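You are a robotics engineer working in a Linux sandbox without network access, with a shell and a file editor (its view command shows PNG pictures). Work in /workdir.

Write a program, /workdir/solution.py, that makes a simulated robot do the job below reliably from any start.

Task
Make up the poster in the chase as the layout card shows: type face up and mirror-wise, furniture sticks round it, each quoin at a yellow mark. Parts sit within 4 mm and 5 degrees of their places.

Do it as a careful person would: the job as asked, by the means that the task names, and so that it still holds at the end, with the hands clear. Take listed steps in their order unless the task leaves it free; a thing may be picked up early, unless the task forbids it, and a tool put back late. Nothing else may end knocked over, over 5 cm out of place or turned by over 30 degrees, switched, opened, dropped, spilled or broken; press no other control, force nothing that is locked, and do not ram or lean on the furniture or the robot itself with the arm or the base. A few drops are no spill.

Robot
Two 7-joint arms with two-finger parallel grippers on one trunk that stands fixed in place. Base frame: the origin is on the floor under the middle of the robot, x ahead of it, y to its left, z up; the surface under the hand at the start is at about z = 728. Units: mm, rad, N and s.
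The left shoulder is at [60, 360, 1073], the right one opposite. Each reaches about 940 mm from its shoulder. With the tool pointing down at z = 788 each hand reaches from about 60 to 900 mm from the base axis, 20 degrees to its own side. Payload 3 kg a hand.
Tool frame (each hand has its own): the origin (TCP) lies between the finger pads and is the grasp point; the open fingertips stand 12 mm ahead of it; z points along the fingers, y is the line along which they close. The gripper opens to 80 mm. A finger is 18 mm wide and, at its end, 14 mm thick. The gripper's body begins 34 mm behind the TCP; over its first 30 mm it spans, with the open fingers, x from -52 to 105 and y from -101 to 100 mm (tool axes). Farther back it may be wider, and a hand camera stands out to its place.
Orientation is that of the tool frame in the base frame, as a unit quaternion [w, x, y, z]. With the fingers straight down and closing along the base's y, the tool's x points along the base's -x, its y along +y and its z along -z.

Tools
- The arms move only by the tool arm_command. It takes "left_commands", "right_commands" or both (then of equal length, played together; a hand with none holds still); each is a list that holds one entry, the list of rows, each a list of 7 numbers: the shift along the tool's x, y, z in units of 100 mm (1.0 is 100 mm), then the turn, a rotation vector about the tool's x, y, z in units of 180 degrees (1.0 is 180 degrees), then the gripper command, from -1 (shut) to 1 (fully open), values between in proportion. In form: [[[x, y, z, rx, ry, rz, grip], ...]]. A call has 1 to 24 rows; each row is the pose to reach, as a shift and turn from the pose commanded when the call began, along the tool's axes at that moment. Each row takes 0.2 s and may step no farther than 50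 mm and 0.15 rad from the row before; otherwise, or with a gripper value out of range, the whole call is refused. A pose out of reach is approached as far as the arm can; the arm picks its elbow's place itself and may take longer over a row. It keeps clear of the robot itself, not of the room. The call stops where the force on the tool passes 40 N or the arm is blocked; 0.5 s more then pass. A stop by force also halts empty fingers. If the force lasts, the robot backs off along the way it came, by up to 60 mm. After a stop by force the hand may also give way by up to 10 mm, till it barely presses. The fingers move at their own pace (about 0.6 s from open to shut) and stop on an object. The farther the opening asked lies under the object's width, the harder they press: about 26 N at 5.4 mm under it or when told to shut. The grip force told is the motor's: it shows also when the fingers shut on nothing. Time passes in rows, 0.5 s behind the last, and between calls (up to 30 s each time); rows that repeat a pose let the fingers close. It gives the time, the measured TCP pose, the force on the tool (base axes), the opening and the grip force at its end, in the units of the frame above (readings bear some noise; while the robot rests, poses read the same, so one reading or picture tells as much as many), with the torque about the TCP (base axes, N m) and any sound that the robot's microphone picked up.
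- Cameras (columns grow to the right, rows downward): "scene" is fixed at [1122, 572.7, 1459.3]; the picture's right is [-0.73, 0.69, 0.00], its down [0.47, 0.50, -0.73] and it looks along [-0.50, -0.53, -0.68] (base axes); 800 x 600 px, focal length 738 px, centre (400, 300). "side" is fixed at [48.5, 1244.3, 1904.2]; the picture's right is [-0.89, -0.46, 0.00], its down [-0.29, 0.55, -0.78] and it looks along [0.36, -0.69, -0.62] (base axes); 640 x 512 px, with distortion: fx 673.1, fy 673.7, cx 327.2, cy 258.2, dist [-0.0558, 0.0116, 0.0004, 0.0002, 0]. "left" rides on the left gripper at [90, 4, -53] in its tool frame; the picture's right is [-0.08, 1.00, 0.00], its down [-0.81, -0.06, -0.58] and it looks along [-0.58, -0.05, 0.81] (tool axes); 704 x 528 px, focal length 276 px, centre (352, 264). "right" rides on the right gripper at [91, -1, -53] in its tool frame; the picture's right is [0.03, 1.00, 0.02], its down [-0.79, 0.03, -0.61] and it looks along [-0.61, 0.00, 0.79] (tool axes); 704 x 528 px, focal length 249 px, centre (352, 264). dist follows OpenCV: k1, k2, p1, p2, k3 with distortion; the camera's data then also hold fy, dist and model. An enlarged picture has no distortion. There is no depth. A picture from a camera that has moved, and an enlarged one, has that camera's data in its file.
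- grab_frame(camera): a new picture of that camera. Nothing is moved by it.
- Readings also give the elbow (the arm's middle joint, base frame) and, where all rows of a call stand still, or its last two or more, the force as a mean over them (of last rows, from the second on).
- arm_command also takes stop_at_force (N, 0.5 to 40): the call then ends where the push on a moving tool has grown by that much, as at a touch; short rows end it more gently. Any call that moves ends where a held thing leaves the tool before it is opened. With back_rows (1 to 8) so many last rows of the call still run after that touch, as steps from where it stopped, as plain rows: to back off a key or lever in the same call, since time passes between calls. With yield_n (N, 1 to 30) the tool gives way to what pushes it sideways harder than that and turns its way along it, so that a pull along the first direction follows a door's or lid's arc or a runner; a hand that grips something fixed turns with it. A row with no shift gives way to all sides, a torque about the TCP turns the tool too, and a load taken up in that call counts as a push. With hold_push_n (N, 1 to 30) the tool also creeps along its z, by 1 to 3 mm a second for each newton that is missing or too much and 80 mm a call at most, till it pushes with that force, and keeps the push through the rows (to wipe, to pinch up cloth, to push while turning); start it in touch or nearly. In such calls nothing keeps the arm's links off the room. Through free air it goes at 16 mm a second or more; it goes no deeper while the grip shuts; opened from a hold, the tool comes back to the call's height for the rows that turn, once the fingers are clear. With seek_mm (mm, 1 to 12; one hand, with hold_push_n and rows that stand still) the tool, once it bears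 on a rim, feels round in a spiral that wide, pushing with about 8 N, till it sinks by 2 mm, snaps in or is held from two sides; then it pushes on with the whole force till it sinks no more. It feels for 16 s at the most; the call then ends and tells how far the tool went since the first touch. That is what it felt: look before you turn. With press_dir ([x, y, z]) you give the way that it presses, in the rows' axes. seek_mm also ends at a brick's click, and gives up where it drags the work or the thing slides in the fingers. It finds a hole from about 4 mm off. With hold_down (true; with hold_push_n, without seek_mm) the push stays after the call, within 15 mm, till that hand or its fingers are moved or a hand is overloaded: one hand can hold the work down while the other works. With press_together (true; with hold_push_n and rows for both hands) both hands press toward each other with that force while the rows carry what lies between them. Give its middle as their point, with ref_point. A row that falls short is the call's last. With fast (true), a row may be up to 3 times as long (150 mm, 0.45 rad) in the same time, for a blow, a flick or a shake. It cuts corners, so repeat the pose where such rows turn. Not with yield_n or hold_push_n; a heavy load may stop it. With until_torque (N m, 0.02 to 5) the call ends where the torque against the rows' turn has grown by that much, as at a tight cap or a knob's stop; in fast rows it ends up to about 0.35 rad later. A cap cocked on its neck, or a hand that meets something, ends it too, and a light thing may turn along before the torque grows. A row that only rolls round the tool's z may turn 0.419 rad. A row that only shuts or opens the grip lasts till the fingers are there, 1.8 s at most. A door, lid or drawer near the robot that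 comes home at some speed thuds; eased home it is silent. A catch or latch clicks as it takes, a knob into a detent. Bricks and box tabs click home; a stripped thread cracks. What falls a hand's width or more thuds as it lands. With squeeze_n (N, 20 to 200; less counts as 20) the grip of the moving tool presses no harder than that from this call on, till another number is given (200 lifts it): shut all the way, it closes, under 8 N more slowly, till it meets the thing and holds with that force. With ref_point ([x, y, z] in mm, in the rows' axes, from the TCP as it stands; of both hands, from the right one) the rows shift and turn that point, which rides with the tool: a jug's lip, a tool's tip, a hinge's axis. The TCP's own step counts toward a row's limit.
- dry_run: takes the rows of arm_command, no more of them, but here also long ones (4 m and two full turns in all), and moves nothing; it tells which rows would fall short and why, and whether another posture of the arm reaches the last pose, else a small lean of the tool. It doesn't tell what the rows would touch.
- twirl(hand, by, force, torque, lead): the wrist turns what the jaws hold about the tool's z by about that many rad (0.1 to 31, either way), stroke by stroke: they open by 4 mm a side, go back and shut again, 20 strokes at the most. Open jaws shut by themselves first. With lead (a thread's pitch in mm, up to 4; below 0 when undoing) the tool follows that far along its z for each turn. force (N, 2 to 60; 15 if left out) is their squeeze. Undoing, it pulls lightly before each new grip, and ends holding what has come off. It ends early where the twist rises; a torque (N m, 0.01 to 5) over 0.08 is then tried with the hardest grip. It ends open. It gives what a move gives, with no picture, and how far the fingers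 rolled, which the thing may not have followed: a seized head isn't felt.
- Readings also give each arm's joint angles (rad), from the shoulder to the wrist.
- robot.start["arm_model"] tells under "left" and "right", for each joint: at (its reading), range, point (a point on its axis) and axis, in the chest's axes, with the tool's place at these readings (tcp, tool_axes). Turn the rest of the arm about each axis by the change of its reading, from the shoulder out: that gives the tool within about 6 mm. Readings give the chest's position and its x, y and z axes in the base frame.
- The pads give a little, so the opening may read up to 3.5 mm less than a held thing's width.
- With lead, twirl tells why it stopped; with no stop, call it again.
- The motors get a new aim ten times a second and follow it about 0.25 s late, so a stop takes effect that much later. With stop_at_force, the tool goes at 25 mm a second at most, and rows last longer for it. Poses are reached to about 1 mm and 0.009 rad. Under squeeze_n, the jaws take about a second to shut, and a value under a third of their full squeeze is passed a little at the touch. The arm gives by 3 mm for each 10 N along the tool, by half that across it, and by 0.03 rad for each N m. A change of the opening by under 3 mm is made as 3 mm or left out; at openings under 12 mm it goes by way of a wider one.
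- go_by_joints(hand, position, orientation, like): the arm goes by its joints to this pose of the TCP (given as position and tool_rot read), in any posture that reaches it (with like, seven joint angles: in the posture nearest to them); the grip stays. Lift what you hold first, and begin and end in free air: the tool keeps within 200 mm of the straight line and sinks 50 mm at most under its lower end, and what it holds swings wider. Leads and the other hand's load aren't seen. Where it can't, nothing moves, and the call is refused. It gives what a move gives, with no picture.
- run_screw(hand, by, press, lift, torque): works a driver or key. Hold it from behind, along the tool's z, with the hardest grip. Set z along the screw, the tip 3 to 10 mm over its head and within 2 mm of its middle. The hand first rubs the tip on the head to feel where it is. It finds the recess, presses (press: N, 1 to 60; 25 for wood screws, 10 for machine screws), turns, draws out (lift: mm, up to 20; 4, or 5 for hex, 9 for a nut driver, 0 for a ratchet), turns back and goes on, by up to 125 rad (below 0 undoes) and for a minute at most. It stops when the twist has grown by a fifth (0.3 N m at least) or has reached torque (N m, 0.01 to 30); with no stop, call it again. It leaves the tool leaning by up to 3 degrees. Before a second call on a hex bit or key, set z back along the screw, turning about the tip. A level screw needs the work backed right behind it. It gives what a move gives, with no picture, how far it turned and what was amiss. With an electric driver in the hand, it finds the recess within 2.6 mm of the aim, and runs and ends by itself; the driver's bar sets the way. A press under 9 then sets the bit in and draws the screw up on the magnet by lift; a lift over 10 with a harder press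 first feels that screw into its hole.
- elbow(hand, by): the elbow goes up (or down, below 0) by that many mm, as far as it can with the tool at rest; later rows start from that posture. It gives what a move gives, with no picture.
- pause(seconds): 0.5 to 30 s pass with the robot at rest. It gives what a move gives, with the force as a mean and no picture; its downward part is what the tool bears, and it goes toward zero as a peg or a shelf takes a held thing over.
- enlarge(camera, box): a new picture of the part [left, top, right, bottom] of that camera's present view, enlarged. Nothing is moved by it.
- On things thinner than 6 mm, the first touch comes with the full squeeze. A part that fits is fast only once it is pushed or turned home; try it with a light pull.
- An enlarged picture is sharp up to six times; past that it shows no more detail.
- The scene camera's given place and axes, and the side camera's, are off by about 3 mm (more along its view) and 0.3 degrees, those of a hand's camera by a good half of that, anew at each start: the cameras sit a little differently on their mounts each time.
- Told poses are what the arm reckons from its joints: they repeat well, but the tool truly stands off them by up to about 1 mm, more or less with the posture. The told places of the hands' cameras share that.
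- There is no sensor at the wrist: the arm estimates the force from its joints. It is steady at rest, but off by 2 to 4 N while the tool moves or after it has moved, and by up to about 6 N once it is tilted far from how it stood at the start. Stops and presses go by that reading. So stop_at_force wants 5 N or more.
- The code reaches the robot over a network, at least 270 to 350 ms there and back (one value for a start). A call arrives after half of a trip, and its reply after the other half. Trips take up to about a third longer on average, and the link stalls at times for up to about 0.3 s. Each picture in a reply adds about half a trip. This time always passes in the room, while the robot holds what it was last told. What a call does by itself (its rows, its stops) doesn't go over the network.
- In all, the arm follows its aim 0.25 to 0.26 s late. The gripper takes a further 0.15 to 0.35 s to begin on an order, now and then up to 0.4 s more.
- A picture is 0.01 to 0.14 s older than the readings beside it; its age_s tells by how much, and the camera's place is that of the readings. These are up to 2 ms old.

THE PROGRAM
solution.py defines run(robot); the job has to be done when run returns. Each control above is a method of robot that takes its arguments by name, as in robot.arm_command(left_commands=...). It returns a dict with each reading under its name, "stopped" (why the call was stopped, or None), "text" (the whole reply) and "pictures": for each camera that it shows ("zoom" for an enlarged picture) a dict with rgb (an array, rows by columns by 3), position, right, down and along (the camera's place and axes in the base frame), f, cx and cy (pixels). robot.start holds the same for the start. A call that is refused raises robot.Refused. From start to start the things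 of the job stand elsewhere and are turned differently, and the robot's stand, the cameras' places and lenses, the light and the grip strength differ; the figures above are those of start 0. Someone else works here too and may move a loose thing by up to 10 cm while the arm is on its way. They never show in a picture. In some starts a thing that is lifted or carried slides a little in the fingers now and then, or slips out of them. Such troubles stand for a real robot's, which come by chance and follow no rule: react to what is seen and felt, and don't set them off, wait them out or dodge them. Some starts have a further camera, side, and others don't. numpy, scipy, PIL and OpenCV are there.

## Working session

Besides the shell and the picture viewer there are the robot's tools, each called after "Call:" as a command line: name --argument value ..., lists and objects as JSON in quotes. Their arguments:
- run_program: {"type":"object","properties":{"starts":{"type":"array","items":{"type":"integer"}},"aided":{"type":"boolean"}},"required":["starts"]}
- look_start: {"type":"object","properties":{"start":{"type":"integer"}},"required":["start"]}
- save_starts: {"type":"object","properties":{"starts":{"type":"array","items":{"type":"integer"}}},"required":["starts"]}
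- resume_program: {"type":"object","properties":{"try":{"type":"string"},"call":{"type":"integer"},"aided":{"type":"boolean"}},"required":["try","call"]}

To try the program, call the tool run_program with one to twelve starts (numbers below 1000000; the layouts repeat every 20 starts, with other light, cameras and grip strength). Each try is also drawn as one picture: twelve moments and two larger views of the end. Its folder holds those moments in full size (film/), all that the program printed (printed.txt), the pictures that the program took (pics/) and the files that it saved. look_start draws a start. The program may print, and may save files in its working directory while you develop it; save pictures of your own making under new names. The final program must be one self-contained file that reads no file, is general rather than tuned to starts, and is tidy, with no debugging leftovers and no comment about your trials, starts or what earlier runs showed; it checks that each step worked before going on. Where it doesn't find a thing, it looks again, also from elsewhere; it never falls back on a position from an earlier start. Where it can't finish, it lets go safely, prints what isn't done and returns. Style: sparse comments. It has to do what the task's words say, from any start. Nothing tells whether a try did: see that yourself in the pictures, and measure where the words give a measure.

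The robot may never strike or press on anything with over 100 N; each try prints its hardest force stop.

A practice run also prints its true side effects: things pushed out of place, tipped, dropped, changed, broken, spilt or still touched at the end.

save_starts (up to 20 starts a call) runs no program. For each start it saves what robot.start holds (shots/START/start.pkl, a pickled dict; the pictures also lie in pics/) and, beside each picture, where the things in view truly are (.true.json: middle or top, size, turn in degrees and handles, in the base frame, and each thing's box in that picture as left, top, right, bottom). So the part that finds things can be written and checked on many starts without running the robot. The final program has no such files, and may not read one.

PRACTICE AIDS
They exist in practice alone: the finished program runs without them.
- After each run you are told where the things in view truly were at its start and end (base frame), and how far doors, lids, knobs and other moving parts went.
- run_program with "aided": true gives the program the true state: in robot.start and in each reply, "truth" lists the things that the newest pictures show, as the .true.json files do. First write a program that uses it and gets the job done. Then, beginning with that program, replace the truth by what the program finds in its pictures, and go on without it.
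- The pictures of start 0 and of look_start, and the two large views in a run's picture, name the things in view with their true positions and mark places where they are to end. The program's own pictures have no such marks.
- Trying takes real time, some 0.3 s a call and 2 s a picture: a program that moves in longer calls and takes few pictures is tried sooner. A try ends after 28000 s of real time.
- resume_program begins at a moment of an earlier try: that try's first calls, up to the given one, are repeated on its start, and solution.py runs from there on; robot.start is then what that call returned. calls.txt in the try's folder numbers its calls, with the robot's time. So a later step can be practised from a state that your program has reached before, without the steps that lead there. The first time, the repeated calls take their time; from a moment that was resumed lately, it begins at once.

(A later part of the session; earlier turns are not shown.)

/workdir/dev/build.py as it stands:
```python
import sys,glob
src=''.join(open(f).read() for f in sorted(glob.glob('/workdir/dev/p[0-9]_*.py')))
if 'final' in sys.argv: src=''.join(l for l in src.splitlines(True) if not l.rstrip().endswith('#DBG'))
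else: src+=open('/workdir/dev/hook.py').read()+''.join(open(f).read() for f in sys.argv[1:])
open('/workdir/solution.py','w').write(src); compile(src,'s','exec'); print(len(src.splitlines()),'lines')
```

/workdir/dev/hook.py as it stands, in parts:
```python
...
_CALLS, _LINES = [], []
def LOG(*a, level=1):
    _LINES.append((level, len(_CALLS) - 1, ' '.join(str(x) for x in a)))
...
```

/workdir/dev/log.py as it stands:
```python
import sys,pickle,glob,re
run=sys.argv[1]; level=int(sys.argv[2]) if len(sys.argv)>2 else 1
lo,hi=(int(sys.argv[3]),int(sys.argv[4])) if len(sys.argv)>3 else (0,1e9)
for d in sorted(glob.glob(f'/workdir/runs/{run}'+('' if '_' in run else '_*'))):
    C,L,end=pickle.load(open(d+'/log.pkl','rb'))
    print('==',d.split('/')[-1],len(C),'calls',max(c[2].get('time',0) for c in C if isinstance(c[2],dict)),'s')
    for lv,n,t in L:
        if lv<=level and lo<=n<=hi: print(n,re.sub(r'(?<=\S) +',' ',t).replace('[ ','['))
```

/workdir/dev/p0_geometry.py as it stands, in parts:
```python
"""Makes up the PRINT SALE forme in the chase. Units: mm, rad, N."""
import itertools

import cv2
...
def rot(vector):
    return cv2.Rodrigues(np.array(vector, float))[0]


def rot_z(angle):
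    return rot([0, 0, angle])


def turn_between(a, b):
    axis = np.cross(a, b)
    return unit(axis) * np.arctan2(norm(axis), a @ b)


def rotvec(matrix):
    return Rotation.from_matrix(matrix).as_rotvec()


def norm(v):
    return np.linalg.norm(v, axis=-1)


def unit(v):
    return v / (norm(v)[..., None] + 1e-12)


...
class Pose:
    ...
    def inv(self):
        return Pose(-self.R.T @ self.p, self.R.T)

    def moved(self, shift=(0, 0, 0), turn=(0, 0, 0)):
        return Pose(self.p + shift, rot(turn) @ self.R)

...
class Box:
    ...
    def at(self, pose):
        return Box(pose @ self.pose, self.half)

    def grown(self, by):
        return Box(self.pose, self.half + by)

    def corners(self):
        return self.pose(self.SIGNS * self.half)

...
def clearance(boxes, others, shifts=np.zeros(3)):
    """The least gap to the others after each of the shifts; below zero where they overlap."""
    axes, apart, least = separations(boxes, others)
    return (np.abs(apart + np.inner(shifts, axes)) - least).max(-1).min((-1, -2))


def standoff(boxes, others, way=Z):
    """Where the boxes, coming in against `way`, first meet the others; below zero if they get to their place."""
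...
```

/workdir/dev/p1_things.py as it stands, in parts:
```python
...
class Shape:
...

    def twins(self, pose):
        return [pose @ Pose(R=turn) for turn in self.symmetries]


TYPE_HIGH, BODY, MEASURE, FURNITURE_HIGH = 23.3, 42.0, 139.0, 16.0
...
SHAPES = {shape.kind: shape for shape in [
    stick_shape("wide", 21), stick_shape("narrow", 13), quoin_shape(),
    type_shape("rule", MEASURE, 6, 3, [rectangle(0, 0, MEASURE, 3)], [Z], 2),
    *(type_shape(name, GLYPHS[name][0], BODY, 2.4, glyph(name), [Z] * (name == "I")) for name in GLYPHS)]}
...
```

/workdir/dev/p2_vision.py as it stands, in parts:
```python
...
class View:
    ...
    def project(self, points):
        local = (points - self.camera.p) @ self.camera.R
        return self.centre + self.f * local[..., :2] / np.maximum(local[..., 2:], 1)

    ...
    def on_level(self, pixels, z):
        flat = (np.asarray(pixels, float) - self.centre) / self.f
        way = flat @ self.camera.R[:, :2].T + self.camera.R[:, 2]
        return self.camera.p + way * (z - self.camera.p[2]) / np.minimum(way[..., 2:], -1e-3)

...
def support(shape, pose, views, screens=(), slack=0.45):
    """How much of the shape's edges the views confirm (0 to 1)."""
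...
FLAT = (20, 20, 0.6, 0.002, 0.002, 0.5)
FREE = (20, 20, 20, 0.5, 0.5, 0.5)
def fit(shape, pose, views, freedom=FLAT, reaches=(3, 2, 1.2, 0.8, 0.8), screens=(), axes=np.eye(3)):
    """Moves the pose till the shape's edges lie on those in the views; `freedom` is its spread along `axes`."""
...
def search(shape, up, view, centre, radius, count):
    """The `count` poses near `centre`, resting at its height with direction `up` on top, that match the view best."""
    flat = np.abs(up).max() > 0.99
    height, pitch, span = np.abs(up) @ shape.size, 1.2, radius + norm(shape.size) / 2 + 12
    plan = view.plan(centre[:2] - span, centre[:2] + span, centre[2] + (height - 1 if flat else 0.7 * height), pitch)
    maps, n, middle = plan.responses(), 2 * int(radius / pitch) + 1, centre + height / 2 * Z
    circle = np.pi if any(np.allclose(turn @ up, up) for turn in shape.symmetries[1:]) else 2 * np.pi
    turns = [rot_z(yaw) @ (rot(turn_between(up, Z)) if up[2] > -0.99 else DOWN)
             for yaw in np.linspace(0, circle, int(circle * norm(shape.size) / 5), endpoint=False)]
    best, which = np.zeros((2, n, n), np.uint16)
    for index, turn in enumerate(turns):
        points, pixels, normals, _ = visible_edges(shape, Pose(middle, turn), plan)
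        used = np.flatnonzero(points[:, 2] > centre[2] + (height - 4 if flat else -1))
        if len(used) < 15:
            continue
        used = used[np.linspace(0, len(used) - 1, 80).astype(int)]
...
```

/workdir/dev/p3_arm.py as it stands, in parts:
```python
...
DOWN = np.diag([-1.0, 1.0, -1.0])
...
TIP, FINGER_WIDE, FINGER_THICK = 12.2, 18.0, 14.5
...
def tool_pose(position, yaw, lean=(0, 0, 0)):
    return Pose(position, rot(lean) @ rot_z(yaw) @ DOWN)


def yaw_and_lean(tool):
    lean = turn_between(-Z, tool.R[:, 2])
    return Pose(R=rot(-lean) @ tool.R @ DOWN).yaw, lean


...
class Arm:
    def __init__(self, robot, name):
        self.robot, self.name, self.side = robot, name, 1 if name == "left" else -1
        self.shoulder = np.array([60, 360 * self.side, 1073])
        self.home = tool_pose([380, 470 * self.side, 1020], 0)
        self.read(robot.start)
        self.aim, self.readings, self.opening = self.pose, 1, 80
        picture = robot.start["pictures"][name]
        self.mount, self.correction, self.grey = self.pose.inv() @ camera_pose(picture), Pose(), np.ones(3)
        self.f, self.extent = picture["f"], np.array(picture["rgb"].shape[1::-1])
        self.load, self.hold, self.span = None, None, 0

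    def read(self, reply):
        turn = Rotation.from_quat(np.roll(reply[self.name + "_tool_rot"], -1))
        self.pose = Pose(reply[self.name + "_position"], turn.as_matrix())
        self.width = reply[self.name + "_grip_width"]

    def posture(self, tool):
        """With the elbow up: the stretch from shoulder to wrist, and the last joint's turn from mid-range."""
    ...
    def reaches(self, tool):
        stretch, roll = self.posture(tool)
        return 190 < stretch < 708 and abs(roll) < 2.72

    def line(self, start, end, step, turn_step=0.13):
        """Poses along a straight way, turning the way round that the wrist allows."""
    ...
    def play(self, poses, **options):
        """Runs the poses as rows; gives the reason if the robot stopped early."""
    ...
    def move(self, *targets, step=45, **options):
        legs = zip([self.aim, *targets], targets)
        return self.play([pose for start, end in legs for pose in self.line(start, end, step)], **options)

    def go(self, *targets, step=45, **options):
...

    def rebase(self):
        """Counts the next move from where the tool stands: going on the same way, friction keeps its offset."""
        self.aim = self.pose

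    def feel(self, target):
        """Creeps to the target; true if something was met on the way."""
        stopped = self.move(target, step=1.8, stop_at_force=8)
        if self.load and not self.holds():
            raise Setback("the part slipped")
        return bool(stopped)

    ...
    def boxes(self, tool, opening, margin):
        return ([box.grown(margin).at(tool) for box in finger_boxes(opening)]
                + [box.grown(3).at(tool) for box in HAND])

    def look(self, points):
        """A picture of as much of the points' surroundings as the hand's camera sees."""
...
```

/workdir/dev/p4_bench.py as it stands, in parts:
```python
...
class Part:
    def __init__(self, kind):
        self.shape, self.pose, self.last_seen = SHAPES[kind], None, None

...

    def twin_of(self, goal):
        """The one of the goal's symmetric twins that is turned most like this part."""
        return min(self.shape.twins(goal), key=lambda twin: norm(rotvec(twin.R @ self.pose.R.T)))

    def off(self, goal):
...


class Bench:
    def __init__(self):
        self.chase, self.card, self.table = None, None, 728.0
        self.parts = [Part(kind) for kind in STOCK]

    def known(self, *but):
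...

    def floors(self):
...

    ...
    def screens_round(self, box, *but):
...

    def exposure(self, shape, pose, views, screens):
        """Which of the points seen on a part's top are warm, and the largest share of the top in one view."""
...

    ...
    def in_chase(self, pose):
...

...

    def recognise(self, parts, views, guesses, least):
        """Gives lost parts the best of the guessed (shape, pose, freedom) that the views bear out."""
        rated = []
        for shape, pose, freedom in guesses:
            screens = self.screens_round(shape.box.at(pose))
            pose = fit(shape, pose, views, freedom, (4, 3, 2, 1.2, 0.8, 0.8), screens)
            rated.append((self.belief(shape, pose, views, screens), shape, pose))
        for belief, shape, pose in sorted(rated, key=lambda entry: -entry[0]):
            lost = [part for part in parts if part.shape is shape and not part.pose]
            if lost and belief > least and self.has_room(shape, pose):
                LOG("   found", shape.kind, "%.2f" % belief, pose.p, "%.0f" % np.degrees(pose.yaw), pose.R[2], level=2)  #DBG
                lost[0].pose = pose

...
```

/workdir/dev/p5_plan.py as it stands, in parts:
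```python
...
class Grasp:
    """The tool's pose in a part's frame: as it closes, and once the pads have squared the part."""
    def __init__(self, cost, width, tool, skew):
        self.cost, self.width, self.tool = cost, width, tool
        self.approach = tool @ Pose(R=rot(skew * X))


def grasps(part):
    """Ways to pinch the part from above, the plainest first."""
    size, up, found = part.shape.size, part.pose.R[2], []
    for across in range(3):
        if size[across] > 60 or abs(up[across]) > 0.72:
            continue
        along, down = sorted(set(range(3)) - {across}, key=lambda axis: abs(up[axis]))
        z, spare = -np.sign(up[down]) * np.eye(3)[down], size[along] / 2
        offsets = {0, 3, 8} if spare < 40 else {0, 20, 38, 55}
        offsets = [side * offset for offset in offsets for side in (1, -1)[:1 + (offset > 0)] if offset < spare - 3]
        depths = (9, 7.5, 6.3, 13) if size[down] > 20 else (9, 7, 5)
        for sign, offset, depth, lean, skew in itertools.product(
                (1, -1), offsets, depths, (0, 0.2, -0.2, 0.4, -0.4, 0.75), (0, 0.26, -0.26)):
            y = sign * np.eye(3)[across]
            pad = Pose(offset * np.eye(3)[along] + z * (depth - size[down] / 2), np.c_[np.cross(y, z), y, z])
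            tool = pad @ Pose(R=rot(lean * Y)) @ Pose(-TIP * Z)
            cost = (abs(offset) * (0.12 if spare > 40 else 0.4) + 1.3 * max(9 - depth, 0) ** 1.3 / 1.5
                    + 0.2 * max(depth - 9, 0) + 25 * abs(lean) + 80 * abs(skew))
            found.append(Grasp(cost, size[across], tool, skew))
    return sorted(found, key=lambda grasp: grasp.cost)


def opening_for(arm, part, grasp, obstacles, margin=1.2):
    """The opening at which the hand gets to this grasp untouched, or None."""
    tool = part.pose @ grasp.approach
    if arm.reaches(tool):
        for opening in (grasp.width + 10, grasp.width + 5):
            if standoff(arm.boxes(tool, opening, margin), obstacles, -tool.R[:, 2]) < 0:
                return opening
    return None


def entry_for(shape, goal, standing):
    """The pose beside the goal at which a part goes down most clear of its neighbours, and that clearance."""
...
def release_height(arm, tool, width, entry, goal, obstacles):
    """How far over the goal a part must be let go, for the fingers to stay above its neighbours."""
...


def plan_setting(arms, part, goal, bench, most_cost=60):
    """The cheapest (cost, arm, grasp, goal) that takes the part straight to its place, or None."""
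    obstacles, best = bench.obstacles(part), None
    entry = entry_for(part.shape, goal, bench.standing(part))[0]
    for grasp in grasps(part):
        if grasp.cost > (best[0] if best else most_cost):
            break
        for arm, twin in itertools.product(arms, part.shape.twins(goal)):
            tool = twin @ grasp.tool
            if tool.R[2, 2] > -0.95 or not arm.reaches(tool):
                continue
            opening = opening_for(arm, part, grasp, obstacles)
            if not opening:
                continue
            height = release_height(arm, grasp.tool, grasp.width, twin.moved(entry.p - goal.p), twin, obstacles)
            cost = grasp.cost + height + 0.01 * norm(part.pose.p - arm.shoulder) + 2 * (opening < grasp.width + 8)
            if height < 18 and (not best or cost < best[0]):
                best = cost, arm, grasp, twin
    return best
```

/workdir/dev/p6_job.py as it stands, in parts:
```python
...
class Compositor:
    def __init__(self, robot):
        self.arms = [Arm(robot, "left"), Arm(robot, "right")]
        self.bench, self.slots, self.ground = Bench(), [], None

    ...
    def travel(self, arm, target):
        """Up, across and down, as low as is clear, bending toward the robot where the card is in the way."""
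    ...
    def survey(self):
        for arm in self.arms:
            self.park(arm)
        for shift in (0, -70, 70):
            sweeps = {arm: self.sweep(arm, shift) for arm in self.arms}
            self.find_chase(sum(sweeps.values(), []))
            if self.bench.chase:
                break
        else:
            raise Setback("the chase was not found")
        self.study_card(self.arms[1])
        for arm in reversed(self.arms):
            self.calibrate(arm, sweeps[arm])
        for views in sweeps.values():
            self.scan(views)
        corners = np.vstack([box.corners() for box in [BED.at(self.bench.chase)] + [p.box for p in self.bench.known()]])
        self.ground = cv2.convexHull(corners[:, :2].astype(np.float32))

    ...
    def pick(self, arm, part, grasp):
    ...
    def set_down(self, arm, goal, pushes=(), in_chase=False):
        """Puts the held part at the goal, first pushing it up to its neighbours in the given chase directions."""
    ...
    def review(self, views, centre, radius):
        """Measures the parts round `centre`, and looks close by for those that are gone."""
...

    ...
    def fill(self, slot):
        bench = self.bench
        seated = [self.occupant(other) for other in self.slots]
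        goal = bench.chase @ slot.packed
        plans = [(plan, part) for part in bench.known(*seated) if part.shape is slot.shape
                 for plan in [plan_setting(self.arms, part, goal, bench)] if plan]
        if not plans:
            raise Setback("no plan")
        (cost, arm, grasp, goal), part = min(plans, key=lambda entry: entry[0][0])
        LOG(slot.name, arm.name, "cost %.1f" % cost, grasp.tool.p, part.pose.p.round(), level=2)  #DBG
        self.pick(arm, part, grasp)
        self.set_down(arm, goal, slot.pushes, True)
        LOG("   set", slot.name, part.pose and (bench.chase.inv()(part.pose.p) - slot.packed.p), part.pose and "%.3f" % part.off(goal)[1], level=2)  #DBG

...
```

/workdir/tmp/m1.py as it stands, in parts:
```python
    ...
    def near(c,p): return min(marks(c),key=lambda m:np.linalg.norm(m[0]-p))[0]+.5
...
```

View /workdir/tmp/a.png

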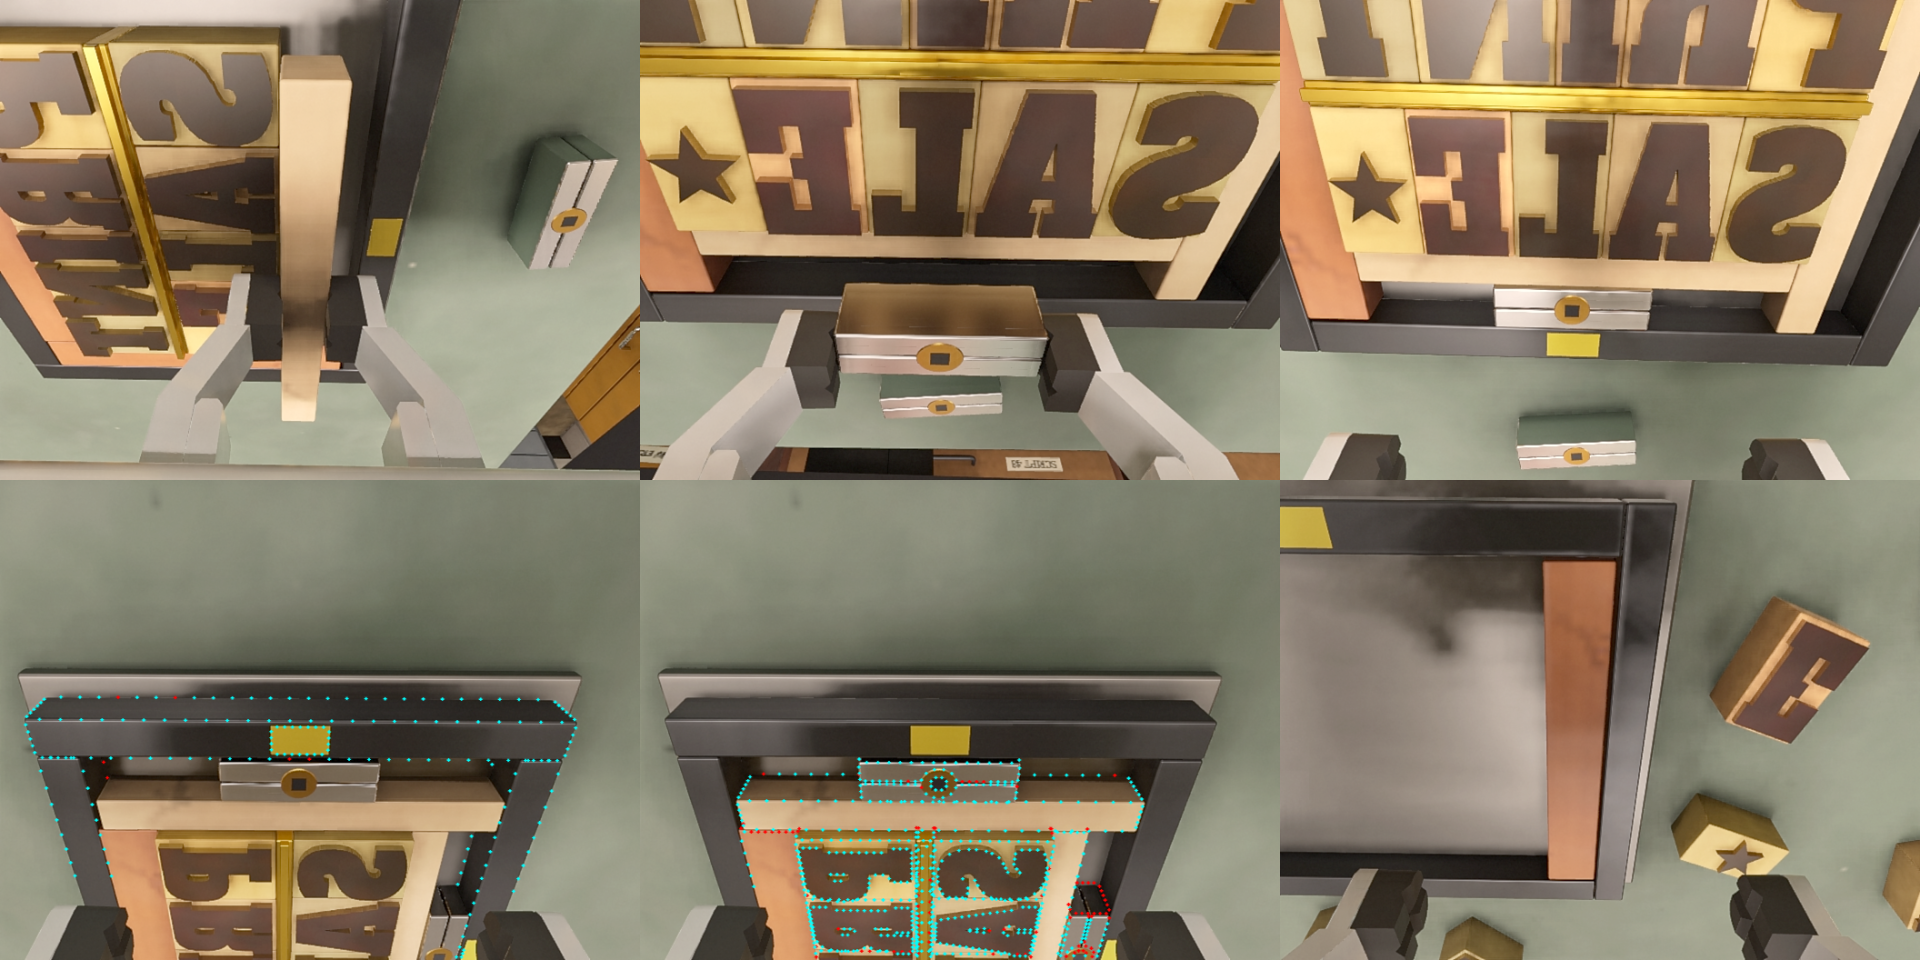

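```bash
cd /workdir && python3 - <<'E'
s=open('dev/p0_geometry.py').read()
s=s.replace("import itertools\n","import functools\nimport itertools\n")
s=s.replace('''def rotvec(matrix):''','''def with_on_top(up):
    return rot(turn_between(up, Z) if up[2] > -0.999 else np.pi * X)


def rotvec(matrix):''')
open('dev/p0_geometry.py','w').write(s)

s=open('dev/p2_vision.py').read()
s=s.replace("rot_z(yaw) @ (rot(turn_between(up, Z)) if up[2] > -0.99 else DOWN)","rot_z(yaw) @ with_on_top(up)")
open('dev/p2_vision.py','w').write(s)

s=open('dev/p1_things.py').read()
s=s.replace('''    def twins(self, pose):''','''    def uprightness(self, up):
        """1 with the right side on top, 0 on a side, -1 face down."""
        return max((turn @ up)[2] for turn in self.symmetries)

    def twins(self, pose):''')
open('dev/p1_things.py','w').write(s)

s=open('dev/p3_arm.py').read()
s=s.replace("[380, 470 * self.side, 1020]","[620, 490 * self.side, 1000]")
s=s.replace('''        self.width = reply[self.name + "_grip_width"]
''','''        self.width, self.joints = reply[self.name + "_grip_width"], reply[self.name + "_joint angles"]
''')
s=s.replace("return 190 < stretch < 708 and abs(roll) < 2.72","return 190 < stretch < 708 and abs(roll) < 2.72 and self.side * tool.p[1] > -230")
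s=s.replace('''        return self.play([pose for start, end in legs for pose in self.line(start, end, step)], **options)
''','''        poses = [pose for start, end in legs for pose in self.line(start, end, step)]
        return self.play(poses + poses[-1:] * (step > 10), **options)
''')
s=s.replace('''    def rebase(self):''','''    def wound_up(self):
        return abs(self.joints[0]) > 2.0 or self.joints[1] < -0.45

    def unwind(self):
        """Brings the elbow back over the shoulder, with the tool where it is."""
        like = [0, 0.4, 0, self.joints[3], 0, 0.8, self.side * self.posture(self.pose)[1] - np.pi / 4]
        orientation = np.roll(Rotation.from_matrix(self.pose.R).as_quat(), 1)
        self.read(self.robot.go_by_joints(hand=self.name, position=self.pose.p.tolist(),
                                          orientation=orientation.tolist(), like=[float(q) for q in like]))
        self.aim, self.readings = self.pose, 0

    def rebase(self):''')
open('dev/p3_arm.py','w').write(s)

s=open('dev/p4_bench.py').read()
s=s.replace("self.chase, self.card, self.table = None, None, 728.0","self.chase, self.card, self.ground, self.table = None, None, None, 728.0")
s=s.replace('''    def twin_of(self, goal):''','''    def upright(self):
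        return self.shape.uprightness(self.pose.R[2]) > 0.995

    def twin_of(self, goal):''')
a=s.index("    def recognise(")
s=s[:a]+'''    def rate(self, shape, pose, views, freedom, reaches=(4, 3, 2, 1.2, 0.8, 0.8)):
        screens = self.screens_round(shape.box.at(pose))
        pose = fit(shape, pose, views, freedom, reaches, screens)
        return self.belief(shape, pose, views, screens), shape, pose

    def adopt(self, parts, rated, least):
        """Gives the lost ones among the parts the best rated poses for which there is room."""
        for belief, shape, pose in sorted(rated, key=lambda entry: -entry[0]):
            lost = [part for part in parts if part.shape is shape and not part.pose]
            if lost and belief > least and self.has_room(shape, pose):
                LOG("   found", shape.kind, "%.2f" % belief, pose.p - self.table * Z, "%.0f" % np.degrees(pose.yaw), pose.R[2], level=1 if lost[0].last_seen else 3)  #DBG
                lost[0].pose = pose

    def has_room(self, shape, pose, overlap=2.0):
        return clearance([shape.box.at(pose)], self.floors() + self.standing()) > -overlap

    def scan(self, parts, views, windows):
        """Looks in the (view, centre, radius) windows for lost parts that stand face up on the table or the bed."""
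        # The rule comes last: any long edge that is left over resembles it.
        for kinds, least in ((set(SHAPES) - {"rule"}, 0.62), ({"rule"}, 0.5)):
            rated = []
            for shape in dict.fromkeys(part.shape for part in parts if not part.pose and part.shape.kind in kinds):
                guesses = []
                for view, centre, radius in windows:
                    for score, pose in search(shape, Z, view, np.r_[centre[:2], self.table + 2], radius, 8):
                        level = self.chase.p[2] if self.in_chase(pose) else self.table
                        pose.p = view.on_level(view.project(pose.p), level + shape.size[2] / 2)
                        if score > 0.6 and self.has_room(shape, pose, 4):
                            guesses.append((score, pose))
                for _, pose in sorted(guesses, key=lambda entry: -entry[0])[:12]:
                    rated += [self.rate(shape, pose.moved(turn=half * Z), views, FLAT) for half in (0, np.pi)]
            self.adopt(parts, rated, least)

    def scan_tumbled(self, part, views, centre, radius):
        """Looks round `centre` for a part that may lie any way up, also tilted or on top of other things."""
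        shape, rated = part.shape, []
        screens = self.screens_round(Box(Pose(centre), [radius] * 3))
        for ups, seen_by, reach in ((attitudes(shape, 1, 1), views, radius), (attitudes(shape, 2, 3), views[:1], 60),
                                    (attitudes(shape, 2, 3), views[1:], 60)):
            guesses = []
            for up, view, level in itertools.product(ups, seen_by, (3, 24)):
                for score, pose in search(shape, up, view, np.r_[centre[:2], self.table + level], reach, 3):
                    if self.has_room(shape, pose, 9) and self.exposure(shape, pose, [view], ())[0].mean() > 0.05:
                        guesses.append((score, pose, view))
            for _, pose, view in sorted(guesses, key=lambda entry: -entry[0])[:30]:
                along = [pose.moved(unit(view.camera.p - pose.p) * lift) for lift in range(-12, 13, 3)]
                pose = max(along, key=lambda guess: support(shape, guess, views, screens, slack=1.5))
                rated.append(self.rate(shape, pose, views, FREE, (5, 4, 4, 3, 2, 1.5, 1, 0.8)))
            rated = sorted((entry for entry in rated if self.has_room(*entry[1:])), key=lambda entry: -entry[0])
            for _, _, pose in rated[:2]:
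                rated += [self.rate(shape, pose @ Pose(R=turn), views, FREE) for turn in QUARTER_TURNS
                          if np.abs(np.abs(turn) @ shape.size - shape.size).max() < 9]
            LOG("   tumbled", shape.kind, np.sort([r[0] for r in rated])[::-1][:4])  #DBG
            self.adopt([part], rated, 0.75)
            if part.pose:
                return
        self.adopt([part], rated, 0.55)


QUARTER_TURNS = Rotation.create_group("O").as_matrix()


def attitudes(shape, extent, most):
    """Directions in a part that may point up: those to lattice points with at most `most` coordinates off zero."""
    ups = []
    for point in itertools.product(range(-extent, extent + 1), repeat=3):
        up = unit(np.array(point) * [0.3 if shape.size[0] == MEASURE else 1, 1, 1])
        fresh = all(other @ turn @ up < 0.995 for other in ups for turn in shape.symmetries)
        if fresh and 0 < np.count_nonzero(point) <= most and np.abs(up) @ shape.size < 70:
            ups.append(up)
    return ups


'''
open('dev/p4_bench.py','w').write(s)

s=open('dev/p5_plan.py').read()
a=s.index("def grasps(part)"); b=s.index("def opening_for")
s=s[:a]+'''@functools.cache
def pinches(shape, across, top, top_sign):
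    size, along, found = shape.size, 3 - across - top, []
    z, long = -top_sign * np.eye(3)[top], size[along] == MEASURE
    offsets = [offset for offset in ((0, 20, -20, 38, -38, 55, -55) if long else (0, 3, -3, 8, -8, 15, -15))
               if abs(offset) < size[along] / 2 - 3]
    depths = (9, 7.5, 6.3, 13) if size[top] > 20 else (9, 7, 4.5)
    for sign, offset, depth, lean, skew in itertools.product(
            (1, -1), offsets, depths, (0, 0.2, -0.2, 0.42, -0.42, 0.7, 0.87), (0, 0.26, -0.26)):
        y = sign * np.eye(3)[across]
        pad = Pose(offset * np.eye(3)[along] + z * (depth - size[top] / 2), np.c_[np.cross(y, z), y, z])
        cost = (abs(offset) * (0.12 if long else 0.5) + 0.87 * max(9 - depth, 0) ** 1.3 + 0.2 * max(depth - 9, 0)
                + 25 * abs(lean) + 80 * abs(skew))
        found.append(Grasp(cost, size[across], pad @ Pose(R=rot(lean * Y)) @ Pose(-TIP * Z), skew))
    return found


def grasps(part):
    """Ways to pinch the part from above, the plainest first; those that failed on it come later."""
    up, found = part.pose.R[2], []
    for across, top in itertools.permutations(range(3), 2):
        if part.shape.size[across] < 60 and abs(up[top]) > 0.55:
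            found += [(grasp.cost + 25 * sum(map(grasp.resembles, part.failed)), grasp)
                      for grasp in pinches(part.shape, across, top, np.sign(up[top]))]
    return sorted(found, key=lambda entry: entry[0])


'''+s[b:]
s=s.replace('''rot(skew * X))
''','''rot(skew * X))

    def resembles(self, other):
        return norm(self.tool.p - other.tool.p) < 5 and np.trace(self.approach.R @ other.approach.R.T) > 2.9
''',1)
a=s.index("def plan_setting")
s=s[:a]+'''def plan_setting(bench, arms, part, goal):
    """The cheapest (cost, arm, grasp, goal) that takes the part straight to its place, or None."""
    obstacles, best = bench.obstacles(part), None
    entry = entry_for(part.shape, goal, bench.standing(part))[0]
    for cost, grasp in grasps(part):
        if cost > min(best[0] if best else 24, 24):
            break
        for arm, twin in itertools.product(arms, part.shape.twins(goal)):
            tool = twin @ grasp.tool
            opening = tool.R[2, 2] < -0.95 and arm.reaches(tool) and opening_for(arm, part, grasp, obstacles)
            if opening:
                height = release_height(arm, grasp.tool, grasp.width, twin.moved(entry.p - goal.p), twin, obstacles)
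                total = cost + height + 0.01 * norm(part.pose.p - arm.shoulder) + 2 * (opening < grasp.width + 8)
                if height < 18 and (not best or total < best[0]):
                    best = total, arm, grasp, twin
    return best


def resting(bench, shape, up, spot=(500, 0), yaw=0):
    return Pose([*spot, bench.table + np.abs(up) @ shape.size / 2], rot_z(yaw) @ with_on_top(up))


def attitude_for(bench, arm, shape, tool, width):
    """The best (cost, up) for laying down a part so held. It may be let go tilted, to settle by itself."""
    options = []
    for face, tilt in itertools.product([*np.eye(3), *-np.eye(3)], (0, 0.15, 0.3, 0.42)):
        up = rot(tilt * unit(np.cross(tool.R[:, 2], face))) @ face
        if abs(face @ tool.R[:, 1]) < 0.3 and up @ tool.R[:, 2] < -0.55:
            options.append((300 * (1 - shape.uprightness(face)) + 60 * tilt, up))
    for cost, up in sorted(options, key=lambda option: option[0]):
        if standoff(arm.boxes(resting(bench, shape, up) @ tool, width, 1), bench.floors()[:1]) < 0:
            return cost, up
    return np.inf, -tool.R[:, 2]


def free_spots(bench, shape, near, *but):
    """Places on the table, clear of everything, the nearest first."""
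    spots = np.array([(x, y, 0) for x in range(420, 780, 25) for y in range(-450, 451, 25)
                      if cv2.pointPolygonTest(bench.ground, (x, y), True) > 25], float)
    core = Box(Pose((bench.table + 10) * Z), [12, 12, 40])
    spots = spots[clearance([core], bench.standing(*but), spots) > 28, :2]
    return sorted(spots, key=lambda spot: norm(spot - near[:2]) + 0.3 * norm(spot - [520, 0]))


def spot_for(bench, arm, taker, part, tool, width, up, near):
    """Where to lay down the part so held, such that the taker can pick it up either way round."""
    obstacles, standing = bench.obstacles(part), bench.standing(part)
    for spot in free_spots(bench, part.shape, near.p, part):
        poses = [resting(bench, part.shape, up, spot, yaw) for yaw in np.arange(12) * np.pi / 6]
        for pose in sorted(poses, key=lambda pose: -np.trace(pose.R @ near.R.T)):
            box, yaw = part.shape.box.at(pose), yaw_and_lean(pose @ tool)[0]
            again = [tool_pose(pose.p + 15 * Z, yaw + half) for half in (0, np.pi)]
            if (arm.reaches(pose @ tool) and all(map(taker.reaches, again))
                    and all(cv2.pointPolygonTest(bench.ground, corner[:2], True) > 0 for corner in box.corners())
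                    and standoff([box.grown(26)], standing) < 0
                    and standoff(arm.boxes(pose @ tool, width + 10, 3) + arm.boxes(again[0], 60, 3)
                                 + arm.boxes(again[1], 60, 3), obstacles[1:]) < 0):
                return pose
    return None


def plan_aside(bench, arms, part, goal):
    """An (arm, grasp, pose) that brings the part onto free ground, turned as near face up as one move can."""
    obstacles, options = bench.obstacles(part), []
    for cost, grasp in grasps(part):
        if len(options) > 5 and cost > sorted(option[0] for option in options)[5]:
            break
        able = [arm for arm in arms if opening_for(arm, part, grasp, obstacles)]
        if able:
            more, up = attitude_for(bench, able[0], part.shape, grasp.tool, grasp.width)
            options += [(cost + more + 0.01 * norm(part.pose.p - arm.shoulder), arm, grasp, up)
                        for arm in able if more < np.inf]
    for _, arm, grasp, up in sorted(options, key=lambda option: option[0])[:6]:
        pose = spot_for(bench, arm, taker_for(arms, arm, goal), part, grasp.tool, grasp.width, up, part.pose)
        if pose:
            return arm, grasp, pose
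    return None


def taker_for(arms, arm, goal):
    return min(arms, key=lambda other: max(norm((goal.p - other.shoulder)[:2]), 760) + (other is not arm))


def plan_handover(bench, arms, part):
    """For a stick on its side: (giver, grasp, pose in the air, taker, grasp) that gives it a quarter roll."""
    def at_end(grasp):
        return grasp.tool.p @ grasp.tool.R[:, 0] > 50 and abs(grasp.approach.R[0, 0]) > 0.999

    obstacles = bench.obstacles(part)
    seconds = [grasp for sign in (1, -1) if part.shape.uprightness(sign * Z) > 0
               for grasp in pinches(part.shape, 1, 2, sign) if at_end(grasp) and grasp.cost < 7]
    for (_, first), (giver, taker) in itertools.product(grasps(part), (arms, arms[::-1])):
        fitting = [second for second in seconds if second.tool.R[:, 0] @ first.tool.R[:, 0] < 0]
        if not at_end(first) or abs(first.tool.R[2, 2]) > 0.1 or not opening_for(giver, part, first, obstacles):
            continue
        for spot, second, half in itertools.product(free_spots(bench, part.shape, part.pose.p, part), fitting, (0, 1)):
            up = -unit(first.tool.R[:, 2] + second.tool.R[:, 2])
            pose = Pose([*spot, bench.table + 95], rot_z((half + 0.5) * np.pi) @ with_on_top(up))
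            tools = pose @ first.tool, pose @ second.tool, pose @ second.tool @ Pose(-45 * Z)
            if (giver.side * tools[0].R[1, 2] < 0 and giver.reaches(tools[0]) and all(map(taker.reaches, tools[1:]))
                    and standoff(giver.boxes(tools[0], 40, 3) + taker.boxes(tools[1], 40, 3), obstacles) < -5):
                return giver, first, pose, taker, second
    return None


'''
open('dev/p5_plan.py','w').write(s)
E
cat > tmp/dragtest.py <<'E'
def _work(self):
    self.survey(); b=self.bench
    def drag(arm,part,way,deep,tag):
        before=part.pose
        top=before.p+part.shape.size[2]/2*Z
        tool=[t for t in (tool_pose(top+TIP*Z,before.yaw+h) for h in (np.pi/2,-np.pi/2)) if arm.reaches(t)][0]
        arm.opening=0; self.travel(arm,tool.moved(12*Z))
        hit=arm.feel(tool.moved(-4*Z)); z=arm.pose.p[2]-tool.p[2]
        p=arm.pose.moved(-deep*Z); d=before.R@way
        st=arm.move(p,p.moved(d),step=2.5); f=_CALLS[-1][2][arm.name+'_ft_force']
        arm.move(arm.aim.moved(20*Z),step=7); arm.opening=80; arm.move(arm.aim.moved(35*Z),step=12)
        v=arm.look(part.box.grown(45).corners()); self.review([v],before.p,10)
        LOG(tag,part.shape.kind,'deep',deep,hit,'%.1f'%z,st,f,way,'->',part.pose and before.inv()(part.pose.p),part.pose and '%.2f'%part.off(before)[1])
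    for kind in ('narrow','quoin','T','wide'):
        part=[p for p in b.known() if p.shape.kind==kind][0]; home=part.pose
        _,arm,g,goal=plan_setting(b,self.arms,part,b.chase@Pose([95,70,part.shape.size[2]/2]))
        self.pick(arm,part,g); self.set_down(arm,goal,(),True)
        for way,deep in ((15*Y,.8),(-15*Y,2),(12*X,1.2)):
            if part.pose: drag(arm,part,way,deep,'bed')
        if not part.pose: return
        arm,g,goal=plan_aside(b,self.arms,part,part.pose)
        self.pick(arm,part,g); self.set_down(arm,goal)
        drag(arm,part,12*Y,1.2,'table')
Compositor.work=_work
E
python3 - <<'E'
s=open('/workdir/dev/p6_job.py').read()
s=s.replace("plan_setting(self.arms, part, goal, bench)","plan_setting(bench, self.arms, part, goal)").replace("self.ground = cv2","self.bench.ground = cv2").replace("self.bench, self.slots, self.ground = Bench(), [], None","self.bench, self.slots = Bench(), []")
open('/workdir/dev/p6_job.py','w').write(s)
s=open('/workdir/dev/p4_bench.py').read()
s=s.replace("self.shape, self.pose, self.last_seen = SHAPES[kind], None, None","self.shape, self.pose, self.last_seen, self.failed = SHAPES[kind], None, None, []")
open('/workdir/dev/p4_bench.py','w').write(s)
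E
python3 dev/build.py tmp/dragtest.py
```

```text
1396 lines
```

Call:
run_program --starts '[2]' --aided true

```text
start 2: the program ran to its end; ended at 185 s after 78 calls; force stops 0; side effects: none; picture: runs/008_start2/film.png
truly, at the start (base frame, mm): wide furniture stick middle [468.0, -254.0, 746.0], turned -94.0 degrees; wide furniture stick middle [553.0, -271.0, 746.0], turned -131.0 degrees; poster letter t middle [724.0, -85.0, 750.0], turned -63.0 degrees; poster letter n middle [429.0, 52.0, 750.0], turned 47.0 degrees; poster letter i middle [422.0, 157.0, 750.0], turned -71.0 degrees; poster letter r middle [652.0, 221.0, 750.0], turned 106.0 degrees; poster letter p middle [546.0, 319.0, 750.0], turned 172.0 degrees; star ornament middle [628.0, 109.0, 750.0], turned 160.0 degrees; poster letter e middle [544.0, 106.0, 750.0], turned -108.0 degrees; poster letter l middle [734.0, -11.0, 750.0], turned -43.0 degrees; poster letter a middle [505.0, 170.0, 750.0], turned 96.0 degrees; poster letter s middle [642.0, 283.0, 750.0], turned -94.0 degrees; thick brass rule middle [643.0, -273.0, 750.0], turned 88.0 degrees; narrow furniture stick middle [750.0, -235.0, 746.0], turned -128.0 degrees; narrow furniture stick middle [554.0, -413.0, 746.0], turned -1.0 degrees; poster quoin middle [436.0, -55.0, 747.0], turned 99.0 degrees
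truly, at the end (base frame, mm): wide furniture stick middle [468.0, -254.0, 746.0], turned -94.0 degrees; wide furniture stick middle [553.0, -271.0, 746.0], turned -131.0 degrees; poster letter t middle [724.0, -85.0, 750.0], turned -63.0 degrees; poster letter n middle [429.0, 52.0, 750.0], turned 47.0 degrees; poster letter i middle [422.0, 157.0, 750.0], turned -71.0 degrees; poster letter r middle [652.0, 221.0, 750.0], turned 106.0 degrees; poster letter p middle [546.0, 319.0, 750.0], turned 172.0 degrees; star ornament middle [628.0, 109.0, 750.0], turned 160.0 degrees; poster letter e middle [544.0, 106.0, 750.0], turned -108.0 degrees; poster letter l middle [734.0, -11.0, 750.0], turned -43.0 degrees; poster letter a middle [505.0, 170.0, 750.0], turned 96.0 degrees; poster letter s middle [642.0, 283.0, 750.0], turned -94.0 degrees; thick brass rule middle [643.0, -273.0, 750.0], turned 88.0 degrees; narrow furniture stick middle [578.0, -36.0, 752.0], turned -88.0 degrees; narrow furniture stick middle [554.0, -413.0, 746.0], turned -1.0 degrees; poster quoin middle [436.0, -55.0, 747.0], turned 99.0 degrees
CRASH
```

```bash
cd /workdir && python3 dev/log.py 008 1 | grep -v "as was asked\|refresh\|found" | cut -c1-200
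```

```text
== 008_start2 79 calls 183.1 s
31 calibrated right 744.10 5.12 [507.13 43.39 743.92] [1.46 2.48 -3.95] [-0.7 0.67 0.79] 0.90 3
35    play left None [2.13 0.48 -0.36] [0. 0. 0.01]
41 calibrated left 744.40 0.40 [505.76 42.98 744.3 ] [0.62 1.02 2.2 ] [-1.07 1.01 3.05] 0.86 3
64 bed narrow deep 0.8 True -0.1 None [-4.0, -0.1, 4.0] [0. 15. 0.] -> [-0.52 11.76 -0.3 ] 0.00
67    play right None [1.39 -0.37 1.9 ] [0. 0. -0.]
68    play right None [-1.8 0.1 -2.3] [-0. 0. -0.]
70 bed narrow deep 2 True 0.3 None [1.9, 0.0, 4.8] [-0. -15. -0.] -> [0.3 -13.24 -0.09] 0.00
77 bed narrow deep 1.2 True 0.2 None [-0.3, -0.4, 3.2] [12. 0. 0.] -> [0.9 0.15 -0.15] 0.00
77 CRASH Traceback (most recent call last):
  File "solution.py", line 1366, in run
    try: _run(rec)
         ~~~~^^^^^
  File "solution.py", line 1334, in run
    Compositor(robot).work()
    ~~~~~~~~~~~~~~~~~~~~~~^^
  File "solution.py", line 1393, in _work
    arm,g,goal=plan_aside(b,self.arms,part,part.pose)
    ^^^^^^^^^^
TypeError: cannot unpack non-iterable NoneType object
```

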